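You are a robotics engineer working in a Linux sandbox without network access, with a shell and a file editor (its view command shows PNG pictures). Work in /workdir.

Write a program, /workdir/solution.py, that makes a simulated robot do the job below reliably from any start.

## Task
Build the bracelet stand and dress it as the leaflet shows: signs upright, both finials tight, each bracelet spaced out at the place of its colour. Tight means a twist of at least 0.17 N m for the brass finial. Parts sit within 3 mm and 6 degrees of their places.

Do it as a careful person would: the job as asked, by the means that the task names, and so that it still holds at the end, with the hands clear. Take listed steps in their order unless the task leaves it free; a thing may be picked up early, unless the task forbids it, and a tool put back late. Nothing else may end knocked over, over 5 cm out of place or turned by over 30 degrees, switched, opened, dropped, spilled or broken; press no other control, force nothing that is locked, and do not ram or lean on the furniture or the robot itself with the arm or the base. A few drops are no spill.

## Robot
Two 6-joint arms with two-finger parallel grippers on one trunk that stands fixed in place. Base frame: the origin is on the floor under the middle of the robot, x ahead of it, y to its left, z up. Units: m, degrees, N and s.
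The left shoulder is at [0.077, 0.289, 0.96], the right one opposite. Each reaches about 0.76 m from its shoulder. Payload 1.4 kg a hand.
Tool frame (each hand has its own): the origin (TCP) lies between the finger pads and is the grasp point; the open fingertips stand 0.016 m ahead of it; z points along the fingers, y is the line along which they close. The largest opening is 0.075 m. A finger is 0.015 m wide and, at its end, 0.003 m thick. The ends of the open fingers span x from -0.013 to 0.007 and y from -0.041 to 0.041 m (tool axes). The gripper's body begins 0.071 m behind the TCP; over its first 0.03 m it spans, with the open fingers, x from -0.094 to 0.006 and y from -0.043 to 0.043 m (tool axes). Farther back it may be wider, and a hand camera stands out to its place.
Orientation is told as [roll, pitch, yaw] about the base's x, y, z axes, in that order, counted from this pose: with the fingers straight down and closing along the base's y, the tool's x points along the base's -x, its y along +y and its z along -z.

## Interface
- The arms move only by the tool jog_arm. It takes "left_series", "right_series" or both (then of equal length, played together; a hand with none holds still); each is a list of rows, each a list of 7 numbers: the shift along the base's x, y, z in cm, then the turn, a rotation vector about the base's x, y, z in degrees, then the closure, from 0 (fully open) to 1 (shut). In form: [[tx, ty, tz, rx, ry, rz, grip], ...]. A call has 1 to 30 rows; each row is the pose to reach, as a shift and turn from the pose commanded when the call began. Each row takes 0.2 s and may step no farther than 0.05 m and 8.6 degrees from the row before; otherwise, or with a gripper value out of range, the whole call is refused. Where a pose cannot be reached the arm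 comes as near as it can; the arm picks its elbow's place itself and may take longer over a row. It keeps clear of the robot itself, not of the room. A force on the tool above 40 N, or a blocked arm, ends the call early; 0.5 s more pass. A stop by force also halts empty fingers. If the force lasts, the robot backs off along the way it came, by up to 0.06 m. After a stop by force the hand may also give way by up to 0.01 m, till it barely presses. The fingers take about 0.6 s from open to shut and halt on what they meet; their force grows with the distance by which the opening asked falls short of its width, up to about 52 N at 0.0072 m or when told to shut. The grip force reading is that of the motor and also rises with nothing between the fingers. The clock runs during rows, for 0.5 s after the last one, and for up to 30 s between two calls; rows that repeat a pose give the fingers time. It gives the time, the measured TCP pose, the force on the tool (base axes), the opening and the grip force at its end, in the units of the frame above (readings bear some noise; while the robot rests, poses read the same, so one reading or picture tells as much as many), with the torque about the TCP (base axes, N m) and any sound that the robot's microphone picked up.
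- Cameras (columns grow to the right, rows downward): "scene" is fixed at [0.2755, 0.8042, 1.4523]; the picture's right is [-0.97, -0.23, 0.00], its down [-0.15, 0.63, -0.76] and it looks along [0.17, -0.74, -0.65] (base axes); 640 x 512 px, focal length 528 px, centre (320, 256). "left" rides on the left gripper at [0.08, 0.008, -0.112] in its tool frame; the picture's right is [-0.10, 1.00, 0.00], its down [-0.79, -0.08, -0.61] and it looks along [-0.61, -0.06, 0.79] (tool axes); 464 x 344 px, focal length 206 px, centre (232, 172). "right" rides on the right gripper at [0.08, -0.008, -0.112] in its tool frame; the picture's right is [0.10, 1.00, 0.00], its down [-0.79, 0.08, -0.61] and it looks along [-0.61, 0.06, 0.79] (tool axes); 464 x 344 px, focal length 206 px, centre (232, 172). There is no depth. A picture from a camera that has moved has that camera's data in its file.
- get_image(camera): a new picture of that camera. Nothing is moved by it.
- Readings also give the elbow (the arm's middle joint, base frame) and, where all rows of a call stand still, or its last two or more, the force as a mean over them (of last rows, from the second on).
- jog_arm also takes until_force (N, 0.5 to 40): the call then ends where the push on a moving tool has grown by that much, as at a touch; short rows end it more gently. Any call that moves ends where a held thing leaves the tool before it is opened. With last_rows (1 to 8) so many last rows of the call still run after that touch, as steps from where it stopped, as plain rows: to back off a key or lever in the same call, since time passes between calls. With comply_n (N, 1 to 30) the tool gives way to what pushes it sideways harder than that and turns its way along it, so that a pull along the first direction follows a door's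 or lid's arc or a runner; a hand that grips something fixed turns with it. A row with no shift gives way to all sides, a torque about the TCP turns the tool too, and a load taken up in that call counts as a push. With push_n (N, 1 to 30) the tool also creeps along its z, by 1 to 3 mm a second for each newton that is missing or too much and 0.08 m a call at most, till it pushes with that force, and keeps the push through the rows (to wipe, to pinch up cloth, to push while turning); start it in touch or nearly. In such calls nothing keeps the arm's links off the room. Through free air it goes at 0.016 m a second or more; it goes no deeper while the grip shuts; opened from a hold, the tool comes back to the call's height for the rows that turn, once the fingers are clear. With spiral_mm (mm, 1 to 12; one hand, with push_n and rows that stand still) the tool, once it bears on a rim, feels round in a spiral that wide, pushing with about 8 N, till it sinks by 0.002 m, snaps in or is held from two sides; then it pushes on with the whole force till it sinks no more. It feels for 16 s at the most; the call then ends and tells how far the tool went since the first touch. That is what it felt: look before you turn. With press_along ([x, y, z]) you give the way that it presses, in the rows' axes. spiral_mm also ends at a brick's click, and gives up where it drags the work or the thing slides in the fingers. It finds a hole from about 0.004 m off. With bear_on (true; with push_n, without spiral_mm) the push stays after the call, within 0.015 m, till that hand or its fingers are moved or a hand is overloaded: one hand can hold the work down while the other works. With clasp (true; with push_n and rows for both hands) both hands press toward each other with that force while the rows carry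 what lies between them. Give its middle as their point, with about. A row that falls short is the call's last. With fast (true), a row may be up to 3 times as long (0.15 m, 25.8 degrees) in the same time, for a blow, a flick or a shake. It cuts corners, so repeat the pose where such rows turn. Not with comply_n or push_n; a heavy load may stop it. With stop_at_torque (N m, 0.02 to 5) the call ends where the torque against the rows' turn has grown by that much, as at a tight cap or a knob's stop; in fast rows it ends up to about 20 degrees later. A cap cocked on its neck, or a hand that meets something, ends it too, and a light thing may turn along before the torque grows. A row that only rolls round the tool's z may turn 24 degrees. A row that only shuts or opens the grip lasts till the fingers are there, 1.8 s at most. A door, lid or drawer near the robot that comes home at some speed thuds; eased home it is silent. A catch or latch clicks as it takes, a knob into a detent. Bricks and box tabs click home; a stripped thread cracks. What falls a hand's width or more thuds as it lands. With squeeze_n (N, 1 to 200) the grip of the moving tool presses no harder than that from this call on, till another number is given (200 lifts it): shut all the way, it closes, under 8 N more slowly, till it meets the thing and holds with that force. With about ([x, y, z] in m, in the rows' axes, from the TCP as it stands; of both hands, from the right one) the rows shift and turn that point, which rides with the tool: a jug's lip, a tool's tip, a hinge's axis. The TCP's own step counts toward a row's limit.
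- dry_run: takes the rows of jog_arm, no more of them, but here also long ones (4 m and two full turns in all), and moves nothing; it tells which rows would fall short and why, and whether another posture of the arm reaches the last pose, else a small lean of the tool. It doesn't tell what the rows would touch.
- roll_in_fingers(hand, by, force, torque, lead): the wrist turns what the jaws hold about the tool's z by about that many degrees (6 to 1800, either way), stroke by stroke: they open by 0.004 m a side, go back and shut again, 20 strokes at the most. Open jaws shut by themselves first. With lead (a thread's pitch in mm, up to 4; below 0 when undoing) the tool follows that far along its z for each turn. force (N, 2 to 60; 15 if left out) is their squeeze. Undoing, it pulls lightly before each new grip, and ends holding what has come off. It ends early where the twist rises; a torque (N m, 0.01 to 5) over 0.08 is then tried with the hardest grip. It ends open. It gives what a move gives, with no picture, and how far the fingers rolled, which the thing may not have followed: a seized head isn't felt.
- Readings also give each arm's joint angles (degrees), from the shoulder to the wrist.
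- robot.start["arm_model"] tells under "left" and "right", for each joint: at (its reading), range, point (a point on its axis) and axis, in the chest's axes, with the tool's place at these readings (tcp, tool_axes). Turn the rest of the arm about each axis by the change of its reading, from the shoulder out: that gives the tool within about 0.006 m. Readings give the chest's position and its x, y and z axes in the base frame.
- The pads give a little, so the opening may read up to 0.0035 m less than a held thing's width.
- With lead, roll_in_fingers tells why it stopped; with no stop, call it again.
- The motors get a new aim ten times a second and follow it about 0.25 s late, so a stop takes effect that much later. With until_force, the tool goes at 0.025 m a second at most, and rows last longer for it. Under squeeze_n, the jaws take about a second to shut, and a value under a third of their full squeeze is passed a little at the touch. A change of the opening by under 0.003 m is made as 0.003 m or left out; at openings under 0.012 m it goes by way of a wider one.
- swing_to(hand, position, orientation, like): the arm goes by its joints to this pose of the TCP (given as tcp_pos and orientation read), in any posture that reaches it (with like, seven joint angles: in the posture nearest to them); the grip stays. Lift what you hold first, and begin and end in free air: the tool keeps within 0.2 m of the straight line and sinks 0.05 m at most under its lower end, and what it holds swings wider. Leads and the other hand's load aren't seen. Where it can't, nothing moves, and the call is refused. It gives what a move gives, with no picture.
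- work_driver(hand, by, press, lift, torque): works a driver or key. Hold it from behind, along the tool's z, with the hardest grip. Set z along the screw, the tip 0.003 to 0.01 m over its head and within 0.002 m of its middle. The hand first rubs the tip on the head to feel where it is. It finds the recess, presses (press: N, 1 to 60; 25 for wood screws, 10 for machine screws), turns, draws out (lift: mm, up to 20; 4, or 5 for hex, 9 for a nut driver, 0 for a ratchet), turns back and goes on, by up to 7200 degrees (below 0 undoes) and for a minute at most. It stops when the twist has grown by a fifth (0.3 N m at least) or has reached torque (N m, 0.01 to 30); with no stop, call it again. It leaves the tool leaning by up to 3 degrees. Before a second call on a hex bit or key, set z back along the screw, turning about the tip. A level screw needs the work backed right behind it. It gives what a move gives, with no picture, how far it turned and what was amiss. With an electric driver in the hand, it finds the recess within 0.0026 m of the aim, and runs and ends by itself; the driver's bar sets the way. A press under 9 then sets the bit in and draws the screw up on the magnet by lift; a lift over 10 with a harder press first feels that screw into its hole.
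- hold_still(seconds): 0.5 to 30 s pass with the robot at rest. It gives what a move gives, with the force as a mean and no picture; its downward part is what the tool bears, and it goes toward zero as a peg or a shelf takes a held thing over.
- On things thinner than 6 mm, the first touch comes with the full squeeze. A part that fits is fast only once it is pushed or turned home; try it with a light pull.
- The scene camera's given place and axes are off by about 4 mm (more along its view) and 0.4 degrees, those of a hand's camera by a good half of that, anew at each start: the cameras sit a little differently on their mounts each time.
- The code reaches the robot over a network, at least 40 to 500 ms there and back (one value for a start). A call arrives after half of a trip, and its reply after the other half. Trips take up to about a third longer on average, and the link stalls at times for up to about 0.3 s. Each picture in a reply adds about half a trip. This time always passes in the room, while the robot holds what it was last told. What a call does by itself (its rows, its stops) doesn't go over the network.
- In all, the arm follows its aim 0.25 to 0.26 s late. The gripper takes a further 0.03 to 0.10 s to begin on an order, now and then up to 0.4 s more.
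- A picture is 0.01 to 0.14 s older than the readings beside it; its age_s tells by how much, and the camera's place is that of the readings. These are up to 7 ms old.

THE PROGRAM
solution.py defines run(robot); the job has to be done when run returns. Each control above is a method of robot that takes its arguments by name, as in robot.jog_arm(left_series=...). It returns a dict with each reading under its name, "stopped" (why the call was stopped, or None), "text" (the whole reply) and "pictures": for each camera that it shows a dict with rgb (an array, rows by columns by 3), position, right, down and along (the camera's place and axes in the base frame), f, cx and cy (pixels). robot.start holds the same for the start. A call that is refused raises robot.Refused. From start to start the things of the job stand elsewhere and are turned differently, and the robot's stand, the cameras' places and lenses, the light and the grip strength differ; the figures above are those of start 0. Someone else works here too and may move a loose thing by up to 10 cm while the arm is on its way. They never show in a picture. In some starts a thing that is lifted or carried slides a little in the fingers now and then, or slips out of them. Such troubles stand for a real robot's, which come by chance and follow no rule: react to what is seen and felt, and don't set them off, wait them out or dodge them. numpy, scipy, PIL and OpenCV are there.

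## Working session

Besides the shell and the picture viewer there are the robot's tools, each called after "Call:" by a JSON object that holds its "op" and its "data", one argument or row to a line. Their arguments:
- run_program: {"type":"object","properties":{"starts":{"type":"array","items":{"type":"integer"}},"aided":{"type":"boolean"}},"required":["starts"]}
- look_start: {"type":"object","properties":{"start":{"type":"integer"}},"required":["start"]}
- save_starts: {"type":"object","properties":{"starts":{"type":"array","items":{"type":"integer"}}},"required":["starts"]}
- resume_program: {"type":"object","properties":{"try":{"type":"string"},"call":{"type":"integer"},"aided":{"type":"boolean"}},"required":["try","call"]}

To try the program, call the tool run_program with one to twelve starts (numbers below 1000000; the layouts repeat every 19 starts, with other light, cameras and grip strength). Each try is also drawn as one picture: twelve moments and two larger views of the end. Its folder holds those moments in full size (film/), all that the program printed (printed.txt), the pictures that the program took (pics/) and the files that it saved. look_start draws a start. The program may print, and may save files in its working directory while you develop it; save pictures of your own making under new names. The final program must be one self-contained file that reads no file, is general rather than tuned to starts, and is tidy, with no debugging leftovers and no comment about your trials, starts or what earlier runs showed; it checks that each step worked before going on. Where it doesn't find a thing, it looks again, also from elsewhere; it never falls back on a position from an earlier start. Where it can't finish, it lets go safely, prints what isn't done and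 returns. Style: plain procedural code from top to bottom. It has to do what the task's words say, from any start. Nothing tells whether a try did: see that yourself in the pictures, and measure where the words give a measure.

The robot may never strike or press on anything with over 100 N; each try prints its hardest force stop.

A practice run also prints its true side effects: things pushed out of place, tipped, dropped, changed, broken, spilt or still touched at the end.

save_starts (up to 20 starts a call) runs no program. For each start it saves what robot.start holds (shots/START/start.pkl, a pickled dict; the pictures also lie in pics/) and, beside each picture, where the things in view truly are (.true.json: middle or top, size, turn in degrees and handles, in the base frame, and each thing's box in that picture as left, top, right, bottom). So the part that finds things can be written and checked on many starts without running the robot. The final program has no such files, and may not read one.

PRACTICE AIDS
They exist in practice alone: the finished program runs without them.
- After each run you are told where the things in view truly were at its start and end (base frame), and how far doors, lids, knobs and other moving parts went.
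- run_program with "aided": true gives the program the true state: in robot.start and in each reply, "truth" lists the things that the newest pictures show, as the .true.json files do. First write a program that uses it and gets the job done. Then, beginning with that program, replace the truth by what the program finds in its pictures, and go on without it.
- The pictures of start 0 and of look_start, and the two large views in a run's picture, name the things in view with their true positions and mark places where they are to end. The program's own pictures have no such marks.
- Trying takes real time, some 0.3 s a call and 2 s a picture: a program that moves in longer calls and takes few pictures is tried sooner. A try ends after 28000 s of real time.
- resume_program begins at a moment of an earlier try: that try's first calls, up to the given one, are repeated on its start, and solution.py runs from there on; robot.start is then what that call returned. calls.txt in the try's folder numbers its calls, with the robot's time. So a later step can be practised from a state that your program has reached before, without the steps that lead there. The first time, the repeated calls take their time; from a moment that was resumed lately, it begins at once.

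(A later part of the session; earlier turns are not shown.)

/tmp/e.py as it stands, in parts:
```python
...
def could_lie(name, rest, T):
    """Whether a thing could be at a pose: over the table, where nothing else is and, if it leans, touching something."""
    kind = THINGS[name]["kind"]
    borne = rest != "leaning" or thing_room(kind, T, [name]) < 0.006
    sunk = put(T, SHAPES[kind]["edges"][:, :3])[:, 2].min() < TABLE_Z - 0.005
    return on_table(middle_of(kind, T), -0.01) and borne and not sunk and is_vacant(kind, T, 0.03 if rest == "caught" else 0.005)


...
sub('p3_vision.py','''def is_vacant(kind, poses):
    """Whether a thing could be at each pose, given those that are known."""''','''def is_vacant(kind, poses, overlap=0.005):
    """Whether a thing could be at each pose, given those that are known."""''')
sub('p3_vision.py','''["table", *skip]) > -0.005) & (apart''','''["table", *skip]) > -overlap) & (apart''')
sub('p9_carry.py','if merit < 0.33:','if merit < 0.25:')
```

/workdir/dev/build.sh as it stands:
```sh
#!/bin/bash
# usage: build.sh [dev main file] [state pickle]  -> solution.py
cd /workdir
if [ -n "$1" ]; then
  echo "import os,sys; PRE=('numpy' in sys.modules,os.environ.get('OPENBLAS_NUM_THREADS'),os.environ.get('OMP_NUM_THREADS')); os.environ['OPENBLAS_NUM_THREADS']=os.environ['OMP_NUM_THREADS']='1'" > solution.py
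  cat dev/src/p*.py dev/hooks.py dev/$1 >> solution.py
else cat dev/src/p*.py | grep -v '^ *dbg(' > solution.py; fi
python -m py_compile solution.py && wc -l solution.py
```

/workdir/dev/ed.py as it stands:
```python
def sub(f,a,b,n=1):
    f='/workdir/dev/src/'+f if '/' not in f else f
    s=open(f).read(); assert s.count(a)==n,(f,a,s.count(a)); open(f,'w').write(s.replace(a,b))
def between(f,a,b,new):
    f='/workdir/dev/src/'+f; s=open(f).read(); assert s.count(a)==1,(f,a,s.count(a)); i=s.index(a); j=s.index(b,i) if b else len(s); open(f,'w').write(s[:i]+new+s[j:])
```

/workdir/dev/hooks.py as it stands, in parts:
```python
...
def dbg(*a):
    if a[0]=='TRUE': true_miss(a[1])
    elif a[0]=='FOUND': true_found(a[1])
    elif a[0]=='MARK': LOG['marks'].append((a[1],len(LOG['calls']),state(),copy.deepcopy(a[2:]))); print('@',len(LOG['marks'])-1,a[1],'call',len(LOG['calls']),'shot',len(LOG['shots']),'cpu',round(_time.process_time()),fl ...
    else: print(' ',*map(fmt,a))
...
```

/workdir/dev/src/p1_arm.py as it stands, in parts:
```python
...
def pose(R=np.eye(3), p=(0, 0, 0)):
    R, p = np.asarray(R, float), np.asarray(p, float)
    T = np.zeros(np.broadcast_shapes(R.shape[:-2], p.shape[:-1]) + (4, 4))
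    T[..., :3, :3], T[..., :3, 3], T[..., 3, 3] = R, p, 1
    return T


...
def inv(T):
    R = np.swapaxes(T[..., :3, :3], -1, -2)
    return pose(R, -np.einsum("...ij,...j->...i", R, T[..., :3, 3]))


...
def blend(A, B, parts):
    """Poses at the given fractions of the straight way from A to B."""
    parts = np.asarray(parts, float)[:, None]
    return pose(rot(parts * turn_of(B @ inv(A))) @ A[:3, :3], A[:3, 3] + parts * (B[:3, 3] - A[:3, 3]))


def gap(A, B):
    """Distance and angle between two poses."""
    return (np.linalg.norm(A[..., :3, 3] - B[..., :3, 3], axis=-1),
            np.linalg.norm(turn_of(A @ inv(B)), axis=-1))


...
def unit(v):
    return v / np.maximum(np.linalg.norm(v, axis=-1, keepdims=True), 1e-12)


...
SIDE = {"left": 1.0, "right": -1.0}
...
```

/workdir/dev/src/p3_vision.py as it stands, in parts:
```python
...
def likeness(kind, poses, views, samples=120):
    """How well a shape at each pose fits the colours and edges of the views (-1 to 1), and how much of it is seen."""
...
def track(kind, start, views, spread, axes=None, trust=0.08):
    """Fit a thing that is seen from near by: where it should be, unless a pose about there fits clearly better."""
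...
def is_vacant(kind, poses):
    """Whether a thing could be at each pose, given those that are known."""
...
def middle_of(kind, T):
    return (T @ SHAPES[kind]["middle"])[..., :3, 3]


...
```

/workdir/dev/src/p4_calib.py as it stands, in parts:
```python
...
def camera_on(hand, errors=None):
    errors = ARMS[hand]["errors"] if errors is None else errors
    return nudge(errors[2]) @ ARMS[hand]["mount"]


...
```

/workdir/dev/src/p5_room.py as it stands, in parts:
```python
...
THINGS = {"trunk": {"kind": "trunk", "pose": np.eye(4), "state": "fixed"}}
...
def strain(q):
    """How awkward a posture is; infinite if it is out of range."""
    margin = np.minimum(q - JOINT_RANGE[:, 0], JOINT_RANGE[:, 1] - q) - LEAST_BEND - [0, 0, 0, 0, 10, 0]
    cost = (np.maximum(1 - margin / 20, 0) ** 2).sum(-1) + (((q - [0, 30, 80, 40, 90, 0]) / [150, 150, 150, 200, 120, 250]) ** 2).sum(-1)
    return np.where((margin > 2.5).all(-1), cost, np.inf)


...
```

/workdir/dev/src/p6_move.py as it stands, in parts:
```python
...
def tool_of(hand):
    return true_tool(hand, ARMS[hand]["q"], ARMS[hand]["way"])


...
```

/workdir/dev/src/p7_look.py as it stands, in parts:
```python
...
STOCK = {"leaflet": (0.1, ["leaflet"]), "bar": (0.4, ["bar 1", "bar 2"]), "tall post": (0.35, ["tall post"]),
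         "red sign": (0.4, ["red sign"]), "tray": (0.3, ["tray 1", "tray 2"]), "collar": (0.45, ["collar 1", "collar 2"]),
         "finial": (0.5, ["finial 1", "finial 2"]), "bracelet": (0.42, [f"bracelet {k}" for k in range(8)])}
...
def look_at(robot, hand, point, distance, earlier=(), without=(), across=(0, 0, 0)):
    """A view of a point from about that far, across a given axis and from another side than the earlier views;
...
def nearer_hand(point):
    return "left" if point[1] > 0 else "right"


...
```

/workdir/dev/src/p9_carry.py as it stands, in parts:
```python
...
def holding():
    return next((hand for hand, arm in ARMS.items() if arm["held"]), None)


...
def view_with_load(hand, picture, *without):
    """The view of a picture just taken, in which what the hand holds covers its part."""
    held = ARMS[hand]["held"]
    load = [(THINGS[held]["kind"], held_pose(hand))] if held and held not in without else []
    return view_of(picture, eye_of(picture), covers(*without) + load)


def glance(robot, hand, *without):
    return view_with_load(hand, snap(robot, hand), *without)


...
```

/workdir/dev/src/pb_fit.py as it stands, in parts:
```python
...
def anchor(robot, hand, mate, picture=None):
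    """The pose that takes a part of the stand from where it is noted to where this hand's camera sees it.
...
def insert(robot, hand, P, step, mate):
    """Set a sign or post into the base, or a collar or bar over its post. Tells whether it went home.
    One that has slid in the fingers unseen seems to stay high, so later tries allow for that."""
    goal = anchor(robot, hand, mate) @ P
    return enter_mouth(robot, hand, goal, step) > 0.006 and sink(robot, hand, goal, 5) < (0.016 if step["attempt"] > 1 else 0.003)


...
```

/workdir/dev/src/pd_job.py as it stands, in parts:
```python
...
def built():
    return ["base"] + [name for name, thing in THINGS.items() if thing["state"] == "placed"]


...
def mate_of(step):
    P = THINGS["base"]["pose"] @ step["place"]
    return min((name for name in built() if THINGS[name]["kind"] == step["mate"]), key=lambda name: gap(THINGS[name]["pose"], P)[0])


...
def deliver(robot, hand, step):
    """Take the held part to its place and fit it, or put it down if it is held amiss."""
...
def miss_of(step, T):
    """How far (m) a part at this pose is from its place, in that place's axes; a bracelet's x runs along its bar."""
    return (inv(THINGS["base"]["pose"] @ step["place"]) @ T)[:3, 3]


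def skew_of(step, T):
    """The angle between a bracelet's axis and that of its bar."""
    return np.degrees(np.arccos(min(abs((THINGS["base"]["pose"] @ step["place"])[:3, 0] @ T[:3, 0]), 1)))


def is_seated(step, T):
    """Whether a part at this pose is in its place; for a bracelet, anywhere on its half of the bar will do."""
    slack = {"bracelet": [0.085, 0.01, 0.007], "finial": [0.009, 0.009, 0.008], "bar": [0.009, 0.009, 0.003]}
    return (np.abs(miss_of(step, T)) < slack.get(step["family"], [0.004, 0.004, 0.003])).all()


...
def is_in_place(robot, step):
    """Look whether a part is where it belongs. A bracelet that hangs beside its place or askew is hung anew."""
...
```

```bash
cd /workdir/dev; python - <<'EOF'
s=open('/tmp/e.py').read()
s=s.replace('''and is_vacant(kind, T, 0.03 if rest == "caught" else 0.005)''','''and is_vacant(kind, T, STOCK["tray"][1] + built() * (rest == "caught"))''')
s=s.replace('''def is_vacant(kind, poses, overlap=0.005):
    """Whether a thing could be at each pose, given those that are known."""''','''def is_vacant(kind, poses, hollow=()):
    """Whether a thing could be at each pose, given those that are known; it may reach into those named as hollow."""''')
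s=s.replace('''["table", *skip]) > -overlap) & (apart''','''["table", *skip, *hollow]) > -0.005) & (apart''')
s+='''
between('pd_job.py','def see_part(robot, step):','def is_in_place(',\'\'\'def fit_part(step, offset, view):
    """A placed part's pose in a view that shows the stand off by that much; None if it isn't there.
    A bracelet is also sought all along its half of the bar."""
    thing, place = THINGS[step["by"]], THINGS["base"]["pose"] @ step["place"]
    starts, spread, trust, least = [thing["pose"]], [2] * 6, 0.08, 0.3
    if step["family"] == "bracelet":
        others, spread, trust, least = np.array([T for T in hanging_poses() if is_seated(step, T)]), [5, 1, 0.5, 1, 1, 7], 0.0, 0.32
        starts += [others[np.argmax(np.array([1, 2]) @ likeness("hung bracelet", offset @ others, [view]))]] if len(others) else []
    fits = [track(form_of(thing), offset @ T, [view], spread, offset @ pose(place[:3, :3], middle_of(thing["kind"], T)), trust) for T in starts]
    seen, merit = fits[-1] if fits[-1][1] > fits[0][1] + 0.1 else fits[0]
    dbg("CHECK", step["by"], 1000 * miss_of(step, inv(offset) @ seen), skew_of(step, inv(offset) @ seen), merit, fits[0][1], fits[-1][1])
    return inv(offset) @ seen if merit > least and is_seated(step, inv(offset) @ seen) else None


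def see_part(robot, step):
    """The pose of a placed part, seen from where the nearer hand is or else from other sides; None if it isn't there.
    A part that was done before is measured from two sides."""
    name, views, fits = step["by"], [], []
    centre, hand = middle_of(THINGS[name]["kind"], THINGS[name]["pose"]), min(SIDE, key=lambda hand: gap(tool_of(hand), THINGS[name]["pose"])[0])
    axis = (THINGS["base"]["pose"] @ step["place"])[:3, 0] * (step["family"] == "bracelet")
    for again in range(3 + step["done"]):
        across = abs(unit((tool_of(hand) @ camera_on(hand))[:3, 3] - centre) @ axis) < 0.65
        near = across and not again and not step["done"] and np.linalg.norm(tool_of(hand)[:3, 3] - centre) < 0.13
        hand = hand if near else nearer_hand(centre)
        if view := glance(robot, hand) if near else look_at(robot, hand, centre, 0.19, views, [name], axis):
            views.append(view)
            seen = fit_part(step, anchor(robot, hand, mate_of(step), view["picture"]), view_with_load(hand, view["picture"], name))
            fits += [] if seen is None else [seen]
        if len(fits) > step["done"]:
            break
    return blend(fits[0], fits[-1], [0.5])[0] if fits else None


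\'\'\')
# 2. leaving a bracelet across its axis
sub('p8_plan.py',\'\'\'        costs = strain(carried).max(-1)[:, None] + 0.3 * strain(empty).max(-1) + price
\'\'\',\'\'\'        drag = 20 * np.abs(backs[..., :2] @ P[:2, 0]) * (thing["kind"] == "bracelet")
        costs = strain(carried).max(-1)[:, None] + 0.3 * strain(empty).max(-1) + drag + price
\'\'\')
sub('p8_plan.py',\'\'\'To press, the arm is aimed lower by its give.
\'\'\',\'\'\'To press, the arm is aimed lower by its give.
    Fingers that move along a bracelet's axis may drag it, which costs more.
\'\'\')
# 4. look at the mate again
sub('p8_plan.py','"by": None, "done": False, "turns": 0.0, "resisted": 0}','"by": None, "done": False, "tries": 0, "turns": 0.0, "resisted": 0}')
sub('pd_job.py',\'\'\'        deliver(robot, holding(), step)
\'\'\',\'\'\'        deliver(robot, holding(), step)
        if step["attempt"] == ATTEMPTS and step["post"]:
            todo.insert(0, THINGS[mate_of(step)]["step"])
\'\'\')
sub('pd_job.py',\'\'\'    """Do the next thing that a step needs. Tells whether the step is then done."""\'\'\',\'\'\'    """Do the next thing that a step needs; if its part won't go on, its mate is checked again. Tells whether the step is then done."""\'\'\')
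sub('pd_job.py','in range(7):','in range(ATTEMPTS + 1):')
sub('pd_job.py','if step["attempt"] == 6 or','if step["attempt"] == ATTEMPTS or')
sub('pd_job.py','def built():','# How often a held part is tried at its place, and how often a step is taken up.\\nATTEMPTS, TRIES = 6, 18\\n\\n\\ndef built():')
sub('pd_job.py',\'\'\'    tries = 0
    while todo and (tries := tries + 1) <= 16:
\'\'\',\'\'\'    while todo and todo[0]["tries"] < TRIES:
        todo[0]["tries"] += 1
\'\'\')
sub('pd_job.py','step["done"], tries = True, 0','step["done"], THINGS[step["by"]]["step"] = True, step')
'''
open('/tmp/e.py','w').write(s)
EOF
python /tmp/e.py && cat hooks.py full.py skip.py dry.py
```

```text
# ---- dev hooks
import pickle,time as _time,traceback
np.set_printoptions(precision=2,suppress=True,linewidth=200)
LOG={'shots':[],'calls':[],'marks':[]}; TRUTH={}
def spy(robot):
    class Spy:
        Refused=robot.Refused; start=robot.start
        def get_image(self,camera):
            r=robot.get_image(camera=camera); p=dict(r['pictures'][camera]); p['cam']=camera; del p['rgb']
            if camera in ARMS:
                a=ARMS[camera]; p.update(w=a['width'],way=np.copy(a['way']),held=a.get('held'),hold=a.get('hold'),things={n:dict(t) for n,t in THINGS.items()},arm={k:a[k] for k in('errors','mount','cast') if k in a})
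            p['truth']=r.get('truth'); p['call']=len(LOG['calls']); TRUTH['now']=r.get('truth'); [TRUTH.update(base=pose(rot([0,0,t['yaw']+90]),t['centre'][:2]+[.768])) for t in r.get('truth') or [] if 'base' in t['name']]; LOG['shots'].append(p); LOG['calls'].append(('pic',camera)); return r
        def __getattr__(self,n):
            def f(**k):
                r=getattr(robot,n)(**k); LOG['calls'].append((n,{a:b for a,b in k.items() if 'series' not in a},{a:b for a,b in r.items() if a not in('pictures','truth')},k.get('left_series',k.get('right_series')),{h:np.copy(ARMS[h].get('aim')) for h in SIDE})); TRUTH['reply']=r; return r
            return f
    return Spy()
def dump():
    pickle.dump(LOG,open('log.pkl','wb'))
def begin(robot):
    for arm in ARMS.values(): arm.update(grip=0.0,held=None)
    note(robot.start)
    for hand in SIDE: swing(robot,hand,posture(hand,*SURVEY[0]))
def err(hand,T):
    D=tool_of(hand); return np.r_[(D-T)[:3,3]*1000,turn_of(D@inv(T))]
import copy; cv2.setNumThreads(1)
def state():
    return copy.deepcopy({'things':THINGS,'table':TABLE,'arms':ARMS})
def mark(name):
    LOG['marks'].append((name,len(LOG['calls']),state()))
def restore(st,robot):
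    THINGS.clear(); THINGS.update(st['things']); TABLE[:]=st['table']
    for h in SIDE: ARMS[h].clear(); ARMS[h].update(st['arms'][h])
    for t in THINGS.values(): t.setdefault('tried',[]); t.setdefault('missed',[])
    note(robot.start) if 'left_tcp_pos' in robot.start else None

def resume(robot,s=None,file=None):
    st=pickle.load(open(file,'rb')) if file else pickle.load(open('/workdir/dev/worlds.pkl','rb'))[s][2]
    restore(st,robot)
def wrench(hand):
    r=TRUTH['reply']; return np.r_[r[hand+'_wrist_force'],r[hand+'_torque']]
def off(A,B): return np.r_[(A-B)[:3,3]*1000,turn_of(A@inv(B))]
def fmt(x):
    if isinstance(x,np.ndarray): return '['+' '.join(('%.1f' if np.abs(x).max(initial=0)>1 or x.size>3 else '%.3f')%v for v in x.ravel())+']'
    return '%.4g'%x if isinstance(x,(float,np.floating)) else str(x)
def true_miss(step):
    ts=TRUTH.get('now') or []
    B=TRUTH.get('base')
    if not ts or B is None: return
    key={'bar':'velvet'}.get(step['family'],step['family']); want=step['place'][:3,3]+UP*({'short post':.063,'tall post':.106}.get(step['part'],0))
    c=[(put(inv(B),[t['centre']])[0]-want,t) for t in ts if key in t['name']]
    if c:
        d,t=min(c,key=lambda e:np.linalg.norm(e[0])); print('  TRUE',step['part'],fmt(d*1000),'yaw %.0f tilt %s'%(wrap(t['yaw']-yaw_of(B),90),t['tilt']))
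def dbg(*a):
    if a[0]=='TRUE': true_miss(a[1])
    elif a[0]=='FOUND': true_found(a[1])
    elif a[0]=='MARK': LOG['marks'].append((a[1],len(LOG['calls']),state(),copy.deepcopy(a[2:]))); print('@',len(LOG['marks'])-1,a[1],'call',len(LOG['calls']),'shot',len(LOG['shots']),'cpu',round(_time.process_time()),flush=True)
    else: print(' ',*map(fmt,a))
def tr(robot,h,*keys):
    for t in robot.get_image(camera=h).get('truth') or []:
        if any(k in t['name'] for k in keys) and np.hypot(*(np.array(t['centre'])-THINGS['base']['pose'][:3,3])[:2])<.17: print('   T',t['name'],t['centre'],t['yaw'],t['tilt'])
def flatten():
    for n,t in THINGS.items():
        if t['kind'] in('collar','finial') and t['state']=='loose': t['pose'][2,3]=TABLE_Z+RESTS[t['kind']]['upright'][0][2,3]
def from_mark(robot):
    st=pickle.load(open('/tmp/mark.pkl','rb')); restore(st[2],robot); return st[3] if len(st)>3 else None

def true_found(name):
    t=THINGS[name]; m=middle_of(t['kind'],t['pose']); key={'bar':'velvet'}.get(t['kind'],t['kind'].split()[-1]); B=TRUTH.get('base')
    W=THINGS['base']['pose']@inv(B) if B is not None and name!='base' else np.eye(4)
    c=[(put(W,[x['centre']])[0]-m,x) for x in TRUTH.get('now') or [] if key in x['name']]
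    o='  FOUND %s %s %s axes x %s z %s'%(name,t['rest'],fmt(m),fmt(t['pose'][:3,0]),fmt(t['pose'][:3,2]))
    if c: d,x=min(c,key=lambda e:np.linalg.norm(e[0])); o+=' TRUE off %s yaw %s tilt %s'%(fmt(d*1000),x['yaw'],x['tilt'])
    print(o,flush=True)
def skip_look(robot):
    """state after look_round for starts 0-18, recognised by the arms' first readings"""
    ids=pickle.load(open('/workdir/dev/ids.pkl','rb')); me=np.r_[robot.start['left_tcp_pos'],robot.start['right_tcp_pos']]
    s=min(ids,key=lambda s:np.abs(ids[s]-me).max()); assert np.abs(ids[s]-me).max()<.002
    begin(robot); now={h:{k:ARMS[h][k] for k in('q','way','width','aim','grip','held','twist')} for h in SIDE}
    st=copy.deepcopy(pickle.load(open('/workdir/dev/worlds.pkl','rb'))[s][2]); THINGS.clear(); THINGS.update(st['things']); TABLE[:]=st['table']
    for h in SIDE: ARMS[h].update(st['arms'][h]); ARMS[h].update(now[h])
    for t in THINGS.values():
        t.update(tried=[],missed=[])
        if t['kind'] in HANDLING: set_down(t)
    return s
def inject(chance,seed,most=1):
    """drop what is carried, now and then"""
    global travel
    plain,rng,count=travel,np.random.default_rng(seed),{}
    def travel(robot,hand,goal):
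        global follow
        name=ARMS[hand]['held']
        if not name or np.abs(goal-ARMS[hand]['q']).max()<10 or count.get(name,0)>=most or rng.random()>chance: return plain(robot,hand,goal)
        count[name]=count.get(name,0)+1; real=follow
        follow=lambda robot,hand,postures: real(robot,hand,postures[:max(2,int(len(postures)*rng.uniform(.1,.95)))])
        try: plain(robot,hand,goal)
        finally: follow=real
        grip(robot,hand,ARMS[hand]['width']+.01); grip(robot,hand,0.); raise RuntimeError('INJECTED drop of '+name)
_say=print
def print(*a,**k):
    with open('dbg.txt','a') as f: _say(*a,file=f)
    if str(a[0]).startswith(('END','Not done','The stand')): _say(*a)
_run=run
def run(robot):
    robot=spy(robot)
    try: _run(robot)
    except Exception: print(traceback.format_exc(limit=-4)); print("END crash")
    print('END calls',len(LOG['calls']),'cpu',round(_time.process_time())); dump()
_run=run
def run(robot):
    global get_bearings
    robot=spy(robot)
    def get_bearings(robot):
        s=skip_look(robot)
        if CHANCE: inject(CHANCE,s+SEED)
    try: _run(robot)
    except Exception: print(traceback.format_exc(limit=-4)); print('END crash')
    print('END calls',len(LOG['calls']),'cpu',round(_time.process_time())); dump()
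CHANCE,SEED=0,0
"""kinematic dry run: dry.py layouts [drop chance] [seed]"""
exec(open('/workdir/dev/lib.py').read())
import traceback
np.set_printoptions(precision=2,suppress=True,linewidth=200)
class R:
    class Refused(Exception): pass
OUT=[]; CH=float(sys.argv[2]) if len(sys.argv)>2 else 0; SEED=int(sys.argv[3]) if len(sys.argv)>3 else 0
def dbg(*a):
    if a[0]=='park': OUT.append('park(%s %s)'%(a[1],a[4]))
    if a[0]=='slide': OUT.append('slide(%.0f,%.0f %s)'%(a[2][0]*1000,a[2][1]*1000,a[3]))
def follow(robot,hand,postures,extra=0): ARMS[hand]['q']=postures[-1]
def relax(*a): pass
def grip(robot,hand,opening,squeeze=200):
    a=ARMS[hand]; a['grip']=float(np.clip(1-opening/FULL_OPEN,0,1)); a['width']=min(opening,FULL_OPEN)
def snap(*a): return None
def see_hold(*a): pass
def take(robot,name,key,station,out=LIFT):
    hand,(_,P,back,(G,width,_))=key[0],station; arm=ARMS[hand]; THINGS[name]['tried'].append(key)
    make_way(robot,hand); grip(robot,hand,width+.02); travel(robot,hand,joints_for(hand,moved(P@G,back))); glide(robot,hand,P@G)
    arm.update(held=name,hold=inv(G),grasp=station[3],grip=1.,width=width); THINGS[name]['state']='held'; glide(robot,hand,moved(P@G,out)); return True
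def try_fit(robot,hand,P,step):
    name=ARMS[hand]['held']; travel(robot,hand,joints_for(hand,moved(P,THINGS['base']['pose'][:3,:3]@step['out'])@inv(ARMS[hand]['hold'])))
    if name not in DROPPED and rng.random()<CH:
        DROPPED.add(name); a,b=THINGS[name]['pose'][:3,3],P[:3,3]; ARMS[hand]['width']=0; AT[name]=a+(b-a)*rng.uniform(.1,1); raise RuntimeError('drop')
    if step['family']!='bracelet' and not best_ways(hand,entry_for(step),P@shift(z=step['depth']),step['post']): OUT.append('NOWAY '+step['part']); return False
    carry(robot,hand,P); return True
def tighten(robot,step,mate):
    P=THINGS['base']['pose']@step['place']; hand,yaws=max([(h,stroke_of(h,P,step['by'],mate)) for h in SIDE],key=lambda s:len(s[1]))
    if len(yaws)<8: raise RuntimeError('no room to turn it')
    step['resisted']=2; OUT.append('turn%d'%(5*len(yaws))); make_way(robot,hand); grip(robot,hand,.04); travel(robot,hand,joints_for(hand,about_stud(P,.045,yaws[:1])[0]@TURNING_GRASP[0]))
def is_in_place(robot,step): OUT.append('+'+step['part'].split()[0][:4]); return True
def stroke_base(robot,rows):
    (hand,g),count=best_stroke(rows); G,width,_=BASE_GRASPS[g]; THINGS['base']['tried'].append((hand,g)); make_way(robot,hand); grip(robot,hand,width+.016)
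    travel(robot,hand,joints_for(hand,moved(THINGS['base']['pose']@G,LIFT))); relocate('base',on_plan(rows[count-1]),'loose'); ARMS[hand]['q']=joints_for(hand,moved(THINGS['base']['pose']@G,LIFT))
def push(robot,name,hand,tools,step):
    OUT.append('push(%s %s)'%(name,np.round(step[:2]*1000))); make_way(robot,hand); grip(robot,hand,0); travel(robot,hand,joints_for(hand,tools[0])); ARMS[hand]['q']=joints_for(hand,tools[-1]); relocate(name,moved(THINGS[name]['pose'],step),'loose'); return False
def close_views(*a): return []
def find_again(robot,name):
    t=THINGS[name]; k=t['kind']
    if name in AT:
        c=AT.pop(name)
        for j in range(999):
            rest=rng.choice([r for r in RESTS[k] if not(r in('standing','on edge') or r=='upright' and k in list(SHAFT)+list(SLOT_Y)+['bracelet'])]); p=c+rng.normal(size=3)*(.03+j*.001); p[2]=floor_at(p[None])[0]
            T=spin(z=rng.uniform(0,360))@RESTS[k][rest][0]; T=moved(T,p-middle_of(k,T)*[1,1,0])
            if thing_room(k,T,['table',name])>-.0002 and on_table(p,.02): break
        OUT.append('[%s at %d,%d,%d %s]'%(name,*p*1000,rest))
    else:
        T=t['pose']; rest,T0=min([(r,v[0]@a) for r,v in RESTS[k].items() for a in HANDLING[k][2]],key=lambda e:-(e[1][2,:3]@T[2,:3]))
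        up=put(pose(T[:3,:3]),[T0[2,:3]])[0]; ax=np.cross(up,UP); T=turned(T,unit(ax)*np.degrees(np.arcsin(np.linalg.norm(ax))),middle_of(k,T)); T=moved(T,(TABLE_Z+T0[2,3]-T[2,3])*UP); OUT.append('->'+rest)
    t['rest']=rest; relocate(name,T,'loose')
_print=print
def print(s): OUT.append('!'+str(s)+'!')
for s in eval(sys.argv[1]):
    world(s); rng=np.random.default_rng(100*SEED+s); DROPPED,AT=set(),{}; OUT[:]=[]; t0=time.process_time(); todo=leaflet_steps()
    for h in SIDE: ARMS[h].update(way=0.,held=None)
    try: assemble(R,todo); stand_clear(R,todo)
    except Exception: OUT.append(traceback.format_exc(limit=-3))
    o=[x for i,x in enumerate(OUT) if not(i and x==OUT[i-1] and x[0]=='!')]
    _print(s,'FAIL' if todo else 'ok','%.0fs'%(time.process_time()-t0),' '.join(o).replace(' bracelet','').replace("'",''),flush=True)
```

```bash
cd /workdir/dev; export OMP_NUM_THREADS=1 OPENBLAS_NUM_THREADS=1; (timeout 560 python dry.py "range(0,19,2)" > /tmp/d0.txt 2>&1 &  timeout 560 python dry.py "range(1,19,2)" > /tmp/d1.txt 2>&1; wait); cat /tmp/d0.txt /tmp/d1.txt | sed 's/+[a-z]* //g' | cut -c1-400
```

```text
0 FAIL 0s Traceback (most recent call last):
  File "/workdir/dev/dry.py", line 22, in try_fit
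    name=ARMS[hand][held]; travel(robot,hand,joints_for(hand,moved(P,THINGS[base][pose][:3,:3]@step[out])@inv(ARMS[hand][hold])))
                             ~~~~~~^^^^^^^^^^^^^^^^^^^^^^^^^^^^^^^^^^^^^^^^^^^^^^^^^^^^^^^^^^^^^^^^^^^^^^^^^^^^^^^^^^^^^^^^^^^^^^^^^^^^^^^^
  File "/workdir/dev/src/p6_move.py", line 99, in travel
    swing(robot, hand, start)
    ~~~~~^^^^^^^^^^^^^^^^^^^^
  File "/workdir/dev/src/p6_move.py", line 32, in swing
    note(robot.swing_to(hand=hand, position=T[:3, 3].tolist(), orientation=angles.tolist(), like=np.insert(now, 2, 0).tolist()))
         ^^^^^^^^^^^^^^
AttributeError: type object R has no attribute swing_to

2 FAIL 2s slide(370,0 {teal: 3}) slide(370,0 {}) Traceback (most recent call last):
  File "/workdir/dev/dry.py", line 34, in stroke_base
    travel(robot,hand,joints_for(hand,moved(THINGS[base][pose]@G,LIFT))); relocate(base,on_plan(rows[count-1]),loose); ARMS[hand][q]=joints_for(hand,moved(THINGS[base][pose]@G,LIFT))
    ~~~~~~^^^^^^^^^^^^^^^^^^^^^^^^^^^^^^^^^^^^^^^^^^^^^^^^^^^^^^^^^^^^^^^^^^
  File "/workdir/dev/src/p6_move.py", line 99, in travel
    swing(robot, hand, start)
    ~~~~~^^^^^^^^^^^^^^^^^^^^
  File "/workdir/dev/src/p6_move.py", line 32, in swing
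    note(robot.swing_to(hand=hand, position=T[:3, 3].tolist(), orientation=angles.tolist(), like=np.insert(now, 2, 0).tolist()))
         ^^^^^^^^^^^^^^
AttributeError: type object R has no attribute swing_to

4 FAIL 7s slide(370,50 {purple: 3, teal: 65}) park(teal lying) Traceback (most recent call last):
  File "/workdir/dev/src/p9_carry.py", line 226, in park
    travel(robot, hand, joints_for(hand, moved(P, LIFT) @ inv(ARMS[hand]["hold"])))
    ~~~~~~^^^^^^^^^^^^^^^^^^^^^^^^^^^^^^^^^^^^^^^^^^^^^^^^^^^^^^^^^^^^^^^^^^^^^^^^^
  File "/workdir/dev/src/p6_move.py", line 99, in travel
    swing(robot, hand, start)
    ~~~~~^^^^^^^^^^^^^^^^^^^^
  File "/workdir/dev/src/p6_move.py", line 32, in swing
    note(robot.swing_to(hand=hand, position=T[:3, 3].tolist(), orientation=angles.tolist(), like=np.insert(now, 2, 0).tolist()))
         ^^^^^^^^^^^^^^
AttributeError: type object R has no attribute swing_to

6 FAIL 3s slide(486,50 {bar 2: 9, tray 1: 4, purple: 2}) park(bar 2 upright) Traceback (most recent call last):
  File "/workdir/dev/src/p9_carry.py", line 226, in park
    travel(robot, hand, joints_for(hand, moved(P, LIFT) @ inv(ARMS[hand]["hold"])))
    ~~~~~~^^^^^^^^^^^^^^^^^^^^^^^^^^^^^^^^^^^^^^^^^^^^^^^^^^^^^^^^^^^^^^^^^^^^^^^^^
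  File "/workdir/dev/src/p6_move.py", line 99, in travel
    swing(robot, hand, start)
    ~~~~~^^^^^^^^^^^^^^^^^^^^
  File "/workdir/dev/src/p6_move.py", line 32, in swing
    note(robot.swing_to(hand=hand, position=T[:3, 3].tolist(), orientation=angles.tolist(), like=np.insert(now, 2, 0).tolist()))
         ^^^^^^^^^^^^^^
AttributeError: type object R has no attribute swing_to

8 FAIL 5s slide(472,20 {bar 1: 4, purple: 2}) park(bar 1 upright) Traceback (most recent call last):
  File "/workdir/dev/src/p9_carry.py", line 226, in park
    travel(robot, hand, joints_for(hand, moved(P, LIFT) @ inv(ARMS[hand]["hold"])))
    ~~~~~~^^^^^^^^^^^^^^^^^^^^^^^^^^^^^^^^^^^^^^^^^^^^^^^^^^^^^^^^^^^^^^^^^^^^^^^^^
  File "/workdir/dev/src/p6_move.py", line 99, in travel
    swing(robot, hand, start)
    ~~~~~^^^^^^^^^^^^^^^^^^^^
  File "/workdir/dev/src/p6_move.py", line 32, in swing
    note(robot.swing_to(hand=hand, position=T[:3, 3].tolist(), orientation=angles.tolist(), like=np.insert(now, 2, 0).tolist()))
         ^^^^^^^^^^^^^^
AttributeError: type object R has no attribute swing_to

10 FAIL 0s Traceback (most recent call last):
  File "/workdir/dev/dry.py", line 22, in try_fit
    name=ARMS[hand][held]; travel(robot,hand,joints_for(hand,moved(P,THINGS[base][pose][:3,:3]@step[out])@inv(ARMS[hand][hold])))
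                             ~~~~~~^^^^^^^^^^^^^^^^^^^^^^^^^^^^^^^^^^^^^^^^^^^^^^^^^^^^^^^^^^^^^^^^^^^^^^^^^^^^^^^^^^^^^^^^^^^^^^^^^^^^^^^^
  File "/workdir/dev/src/p6_move.py", line 99, in travel
    swing(robot, hand, start)
    ~~~~~^^^^^^^^^^^^^^^^^^^^
  File "/workdir/dev/src/p6_move.py", line 32, in swing
    note(robot.swing_to(hand=hand, position=T[:3, 3].tolist(), orientation=angles.tolist(), like=np.insert(now, 2, 0).tolist()))
         ^^^^^^^^^^^^^^
AttributeError: type object R has no attribute swing_to

12 FAIL 1s slide(472,60 {bar 1: 4, purple: 1}) slide(465,60 {bar 1: 4, purple: 2}) Traceback (most recent call last):
  File "/workdir/dev/dry.py", line 34, in stroke_base
    travel(robot,hand,joints_for(hand,moved(THINGS[base][pose]@G,LIFT))); relocate(base,on_plan(rows[count-1]),loose); ARMS[hand][q]=joints_for(hand,moved(THINGS[base][pose]@G,LIFT))
    ~~~~~~^^^^^^^^^^^^^^^^^^^^^^^^^^^^^^^^^^^^^^^^^^^^^^^^^^^^^^^^^^^^^^^^^^
  File "/workdir/dev/src/p6_move.py", line 99, in travel
    swing(robot, hand, start)
    ~~~~~^^^^^^^^^^^^^^^^^^^^
  File "/workdir/dev/src/p6_move.py", line 32, in swing
    note(robot.swing_to(hand=hand, position=T[:3, 3].tolist(), orientation=angles.tolist(), like=np.insert(now, 2, 0).tolist()))
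         ^^^^^^^^^^^^^^
AttributeError: type object R has no attribute swing_to

14 FAIL 0s Traceback (most recent call last):
  File "/workdir/dev/dry.py", line 22, in try_fit
    name=ARMS[hand][held]; travel(robot,hand,joints_for(hand,moved(P,THINGS[base][pose][:3,:3]@step[out])@inv(ARMS[hand][hold])))
                             ~~~~~~^^^^^^^^^^^^^^^^^^^^^^^^^^^^^^^^^^^^^^^^^^^^^^^^^^^^^^^^^^^^^^^^^^^^^^^^^^^^^^^^^^^^^^^^^^^^^^^^^^^^^^^^
  File "/workdir/dev/src/p6_move.py", line 99, in travel
    swing(robot, hand, start)
    ~~~~~^^^^^^^^^^^^^^^^^^^^
  File "/workdir/dev/src/p6_move.py", line 32, in swing
    note(robot.swing_to(hand=hand, position=T[:3, 3].tolist(), orientation=angles.tolist(), like=np.insert(now, 2, 0).tolist()))
         ^^^^^^^^^^^^^^
AttributeError: type object R has no attribute swing_to

16 FAIL 1s slide(465,10 {}) Traceback (most recent call last):
  File "/workdir/dev/src/p7_look.py", line 29, in make_way
    travel(robot, OTHER[hand], rest)
    ~~~~~~^^^^^^^^^^^^^^^^^^^^^^^^^^
  File "/workdir/dev/src/p6_move.py", line 99, in travel
    swing(robot, hand, start)
    ~~~~~^^^^^^^^^^^^^^^^^^^^
  File "/workdir/dev/src/p6_move.py", line 32, in swing
    note(robot.swing_to(hand=hand, position=T[:3, 3].tolist(), orientation=angles.tolist(), like=np.insert(now, 2, 0).tolist()))
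         ^^^^^^^^^^^^^^
AttributeError: type object R has no attribute swing_to

18 FAIL 1s slide(465,30 {}) Traceback (most recent call last):
  File "/workdir/dev/src/p7_look.py", line 29, in make_way
    travel(robot, OTHER[hand], rest)
    ~~~~~~^^^^^^^^^^^^^^^^^^^^^^^^^^
  File "/workdir/dev/src/p6_move.py", line 99, in travel
    swing(robot, hand, start)
    ~~~~~^^^^^^^^^^^^^^^^^^^^
  File "/workdir/dev/src/p6_move.py", line 32, in swing
    note(robot.swing_to(hand=hand, position=T[:3, 3].tolist(), orientation=angles.tolist(), like=np.insert(now, 2, 0).tolist()))
         ^^^^^^^^^^^^^^
AttributeError: type object R has no attribute swing_to

1 FAIL 7s slide(370,0 {purple: 67, teal: 2}) park(purple lying) Traceback (most recent call last):
  File "/workdir/dev/src/p9_carry.py", line 226, in park
    travel(robot, hand, joints_for(hand, moved(P, LIFT) @ inv(ARMS[hand]["hold"])))
    ~~~~~~^^^^^^^^^^^^^^^^^^^^^^^^^^^^^^^^^^^^^^^^^^^^^^^^^^^^^^^^^^^^^^^^^^^^^^^^^
  File "/workdir/dev/src/p6_move.py", line 99, in travel
    swing(robot, hand, start)
    ~~~~~^^^^^^^^^^^^^^^^^^^^
  File "/workdir/dev/src/p6_move.py", line 32, in swing
    note(robot.swing_to(hand=hand, position=T[:3, 3].tolist(), orientation=angles.tolist(), like=np.insert(now, 2, 0).tolist()))
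         ^^^^^^^^^^^^^^
AttributeError: type object R has no attribute swing_to

3 FAIL 3s slide(472,60 {bar 2: 48, tray 2: 5, purple: 33}) park(bar 2 upright) Traceback (most recent call last):
  File "/workdir/dev/src/p9_carry.py", line 226, in park
    travel(robot, hand, joints_for(hand, moved(P, LIFT) @ inv(ARMS[hand]["hold"])))
    ~~~~~~^^^^^^^^^^^^^^^^^^^^^^^^^^^^^^^^^^^^^^^^^^^^^^^^^^^^^^^^^^^^^^^^^^^^^^^^^
  File "/workdir/dev/src/p6_move.py", line 99, in travel
    swing(robot, hand, start)
    ~~~~~^^^^^^^^^^^^^^^^^^^^
  File "/workdir/dev/src/p6_move.py", line 32, in swing
    note(robot.swing_to(hand=hand, position=T[:3, 3].tolist(), orientation=angles.tolist(), like=np.insert(now, 2, 0).tolist()))
         ^^^^^^^^^^^^^^
AttributeError: type object R has no attribute swing_to

5 FAIL 2s slide(370,0 {}) Traceback (most recent call last):
  File "/workdir/dev/dry.py", line 19, in take
    make_way(robot,hand); grip(robot,hand,width+.02); travel(robot,hand,joints_for(hand,moved(P@G,back))); glide(robot,hand,P@G)
                                                      ~~~~~~^^^^^^^^^^^^^^^^^^^^^^^^^^^^^^^^^^^^^^^^^^^^^
  File "/workdir/dev/src/p6_move.py", line 99, in travel
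    swing(robot, hand, start)
    ~~~~~^^^^^^^^^^^^^^^^^^^^
  File "/workdir/dev/src/p6_move.py", line 32, in swing
    note(robot.swing_to(hand=hand, position=T[:3, 3].tolist(), orientation=angles.tolist(), like=np.insert(now, 2, 0).tolist()))
         ^^^^^^^^^^^^^^
AttributeError: type object R has no attribute swing_to

7 FAIL 0s Traceback (most recent call last):
  File "/workdir/dev/dry.py", line 22, in try_fit
    name=ARMS[hand][held]; travel(robot,hand,joints_for(hand,moved(P,THINGS[base][pose][:3,:3]@step[out])@inv(ARMS[hand][hold])))
                             ~~~~~~^^^^^^^^^^^^^^^^^^^^^^^^^^^^^^^^^^^^^^^^^^^^^^^^^^^^^^^^^^^^^^^^^^^^^^^^^^^^^^^^^^^^^^^^^^^^^^^^^^^^^^^^
  File "/workdir/dev/src/p6_move.py", line 99, in travel
    swing(robot, hand, start)
    ~~~~~^^^^^^^^^^^^^^^^^^^^
  File "/workdir/dev/src/p6_move.py", line 32, in swing
    note(robot.swing_to(hand=hand, position=T[:3, 3].tolist(), orientation=angles.tolist(), like=np.insert(now, 2, 0).tolist()))
         ^^^^^^^^^^^^^^
AttributeError: type object R has no attribute swing_to

9 FAIL 2s slide(360,0 {}) Traceback (most recent call last):
  File "/workdir/dev/src/p7_look.py", line 29, in make_way
    travel(robot, OTHER[hand], rest)
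    ~~~~~~^^^^^^^^^^^^^^^^^^^^^^^^^^
  File "/workdir/dev/src/p6_move.py", line 99, in travel
    swing(robot, hand, start)
    ~~~~~^^^^^^^^^^^^^^^^^^^^
  File "/workdir/dev/src/p6_move.py", line 32, in swing
    note(robot.swing_to(hand=hand, position=T[:3, 3].tolist(), orientation=angles.tolist(), like=np.insert(now, 2, 0).tolist()))
         ^^^^^^^^^^^^^^
AttributeError: type object R has no attribute swing_to

11 FAIL 2s slide(486,30 {bar 2: 4, purple: 2}) slide(486,30 {bar 2: 3, purple: 1}) Traceback (most recent call last):
  File "/workdir/dev/src/p7_look.py", line 29, in make_way
    travel(robot, OTHER[hand], rest)
    ~~~~~~^^^^^^^^^^^^^^^^^^^^^^^^^^
  File "/workdir/dev/src/p6_move.py", line 99, in travel
    swing(robot, hand, start)
    ~~~~~^^^^^^^^^^^^^^^^^^^^
  File "/workdir/dev/src/p6_move.py", line 32, in swing
    note(robot.swing_to(hand=hand, position=T[:3, 3].tolist(), orientation=angles.tolist(), like=np.insert(now, 2, 0).tolist()))
         ^^^^^^^^^^^^^^
AttributeError: type object R has no attribute swing_to

13 FAIL 1s slide(465,40 {}) slide(465,40 {}) Traceback (most recent call last):
  File "/workdir/dev/dry.py", line 34, in stroke_base
    travel(robot,hand,joints_for(hand,moved(THINGS[base][pose]@G,LIFT))); relocate(base,on_plan(rows[count-1]),loose); ARMS[hand][q]=joints_for(hand,moved(THINGS[base][pose]@G,LIFT))
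    ~~~~~~^^^^^^^^^^^^^^^^^^^^^^^^^^^^^^^^^^^^^^^^^^^^^^^^^^^^^^^^^^^^^^^^^^
  File "/workdir/dev/src/p6_move.py", line 99, in travel
    swing(robot, hand, start)
    ~~~~~^^^^^^^^^^^^^^^^^^^^
  File "/workdir/dev/src/p6_move.py", line 32, in swing
    note(robot.swing_to(hand=hand, position=T[:3, 3].tolist(), orientation=angles.tolist(), like=np.insert(now, 2, 0).tolist()))
         ^^^^^^^^^^^^^^
AttributeError: type object R has no attribute swing_to

15 FAIL 2s slide(370,30 {teal: 2}) Traceback (most recent call last):
  File "/workdir/dev/src/p7_look.py", line 29, in make_way
    travel(robot, OTHER[hand], rest)
    ~~~~~~^^^^^^^^^^^^^^^^^^^^^^^^^^
  File "/workdir/dev/src/p6_move.py", line 99, in travel
    swing(robot, hand, start)
    ~~~~~^^^^^^^^^^^^^^^^^^^^
  File "/workdir/dev/src/p6_move.py", line 32, in swing
    note(robot.swing_to(hand=hand, position=T[:3, 3].tolist(), orientation=angles.tolist(), like=np.insert(now, 2, 0).tolist()))
         ^^^^^^^^^^^^^^
AttributeError: type object R has no attribute swing_to

17 FAIL 1s slide(472,0 {}) Traceback (most recent call last):
  File "/workdir/dev/dry.py", line 19, in take
    make_way(robot,hand); grip(robot,hand,width+.02); travel(robot,hand,joints_for(hand,moved(P@G,back))); glide(robot,hand,P@G)
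                                                      ~~~~~~^^^^^^^^^^^^^^^^^^^^^^^^^^^^^^^^^^^^^^^^^^^^^
  File "/workdir/dev/src/p6_move.py", line 99, in travel
    swing(robot, hand, start)
    ~~~~~^^^^^^^^^^^^^^^^^^^^
  File "/workdir/dev/src/p6_move.py", line 32, in swing
    note(robot.swing_to(hand=hand, position=T[:3, 3].tolist(), orientation=angles.tolist(), like=np.insert(now, 2, 0).tolist()))
         ^^^^^^^^^^^^^^
AttributeError: type object R has no attribute swing_to
```

```bash
cd /workdir/dev; sed -i 's/^def relax(\*a): pass/def relax(*a): pass\ndef swing(*a): pass/' dry.py; export OMP_NUM_THREADS=1 OPENBLAS_NUM_THREADS=1; (timeout 560 python dry.py "range(0,19,2)" > /tmp/d0.txt 2>&1 &  timeout 560 python dry.py "range(1,19,2)" > /tmp/d1.txt 2>&1; wait); cat /tmp/d0.txt /tmp/d1.txt | sed 's/+[a-z]* //g' | cut -c1-300 | head -40
```

```text
0 ok 48s slide(404,0 {collar 1: 59}) park(collar 1 upright) turn155 turn105 park(teal lying) park(blue lying) +gree
2 ok 64s slide(370,0 {teal: 3}) slide(370,0 {}) park(collar 1 upright) turn155 turn125 park(purple lying) +gree
4 ok 47s slide(370,50 {purple: 3, teal: 65}) park(teal lying) turn165 turn140 park(purple upright) +gree
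6 ok 78s slide(486,50 {bar 2: 9, tray 1: 4, purple: 2}) park(bar 2 upright) slide(486,40 {tray 2: 1, purple: 2}) slide(370,40 {tray 1: 1, tray 2: 1, purple: 113}) park(purple lying) park(collar 2 upright) park(teal upright) turn160 turn135 park(purple upright) +gree
8 ok 65s slide(472,20 {bar 1: 4, purple: 2}) park(bar 1 upright) slide(472,0 {purple: 2}) slide(370,0 {purple: 96}) park(purple lying) turn155 turn125 park(green lying) +gree
10 ok 55s slide(370,-20 {collar 1: 3, teal: 38}) park(teal lying) park(bar 2 upright) turn155 turn125 park(yellow upright) +gree
12 ok 63s slide(472,60 {bar 1: 4, purple: 1}) slide(465,60 {bar 1: 4, purple: 2}) slide(404,60 {purple: 30}) park(purple lying) push(collar 1 [-43.  25.]) push(collar 2 [-65. 113.]) turn165 turn125 +gree
14 ok 57s slide(400,-10 {}) turn155 turn105 park(teal lying) park(white lying) +gree
16 ok 67s slide(465,10 {}) slide(370,10 {purple: 52}) park(purple lying) park(bar 2 upright) turn155 turn125 park(yellow upright) park(orange lying) +gree
1 ok 58s slide(370,0 {purple: 67, teal: 2}) park(purple lying) slide(370,0 {teal: 2}) park(collar 1 upright) turn155 turn125 park(teal lying) +gree
3 ok 54s slide(472,60 {bar 2: 48, tray 2: 5, purple: 33}) park(bar 2 upright) park(purple lying) slide(404,60 {}) push(collar 2 [-113.   65.]) turn165 turn125 +gree
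5 ok 49s slide(370,0 {}) turn155 turn125 +gree
7 ok 59s slide(370,-10 {purple: 26, teal: 45}) park(purple lying) park(teal lying) turn155 turn130 +gree
9 ok 69s slide(360,0 {}) turn155 turn135 park(yellow upright) park(teal upright) park(purple upright) park(green upright) +gree
11 ok 68s slide(486,30 {bar 2: 4, purple: 2}) slide(486,30 {bar 2: 3, purple: 1}) slide(370,30 {purple: 51}) park(purple lying) turn160 turn140 park(orange None) ->upright +gree
13 ok 57s slide(465,40 {}) slide(465,40 {}) slide(370,40 {}) park(bar 2 upright) turn160 turn135 park(yellow upright) park(purple upright) park(green lying) +gree
15 ok 46s slide(370,30 {teal: 2}) turn160 turn135 park(teal lying) +gree
17 ok 56s slide(472,0 {}) slide(404,0 {}) push(collar 1 [-92.  92.]) park(collar 1 upright) park(purple upright) turn155 turn100 +gree
```

```bash
cd /workdir/dev; export OMP_NUM_THREADS=1 OPENBLAS_NUM_THREADS=1; timeout 200 python dry.py "[18]" | sed 's/+[a-z]* //g' | cut -c1-300; ./build.sh full.py; cat skim.sh
```

```text
18 ok 53s slide(465,30 {}) slide(370,30 {}) turn155 turn125 +gree
2867 solution.py
#!/bin/bash
# skim.sh RUN: the unusual lines of each try
for d in /workdir/runs/$1_start*; do
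echo "== ${d##*/} takes $(grep -c '^  take ' $d/dbg.txt) parks $(grep -c '^  park ' $d/dbg.txt) hovers $(grep -c '^@.* hover' $d/dbg.txt) hung $(grep -c '^  hung' $d/dbg.txt) $(tail -2 $d/dbg.txt | tr '\n' ' ' | cut -c1-60)"
grep -v "^@\|^END\|^The stand" $d/dbg.txt | grep "^[a-zA-Z]\|FOUND\|LOST\|stayed\|  push \|follow" | sed 's/; the commanded.*//; s/ axes x.*TRUE/ TRUE/; s/ axes x.*//; s/ \[[-0-9. ]*\]$//' | cut -c1-130 | head -${2:-14}
done
```

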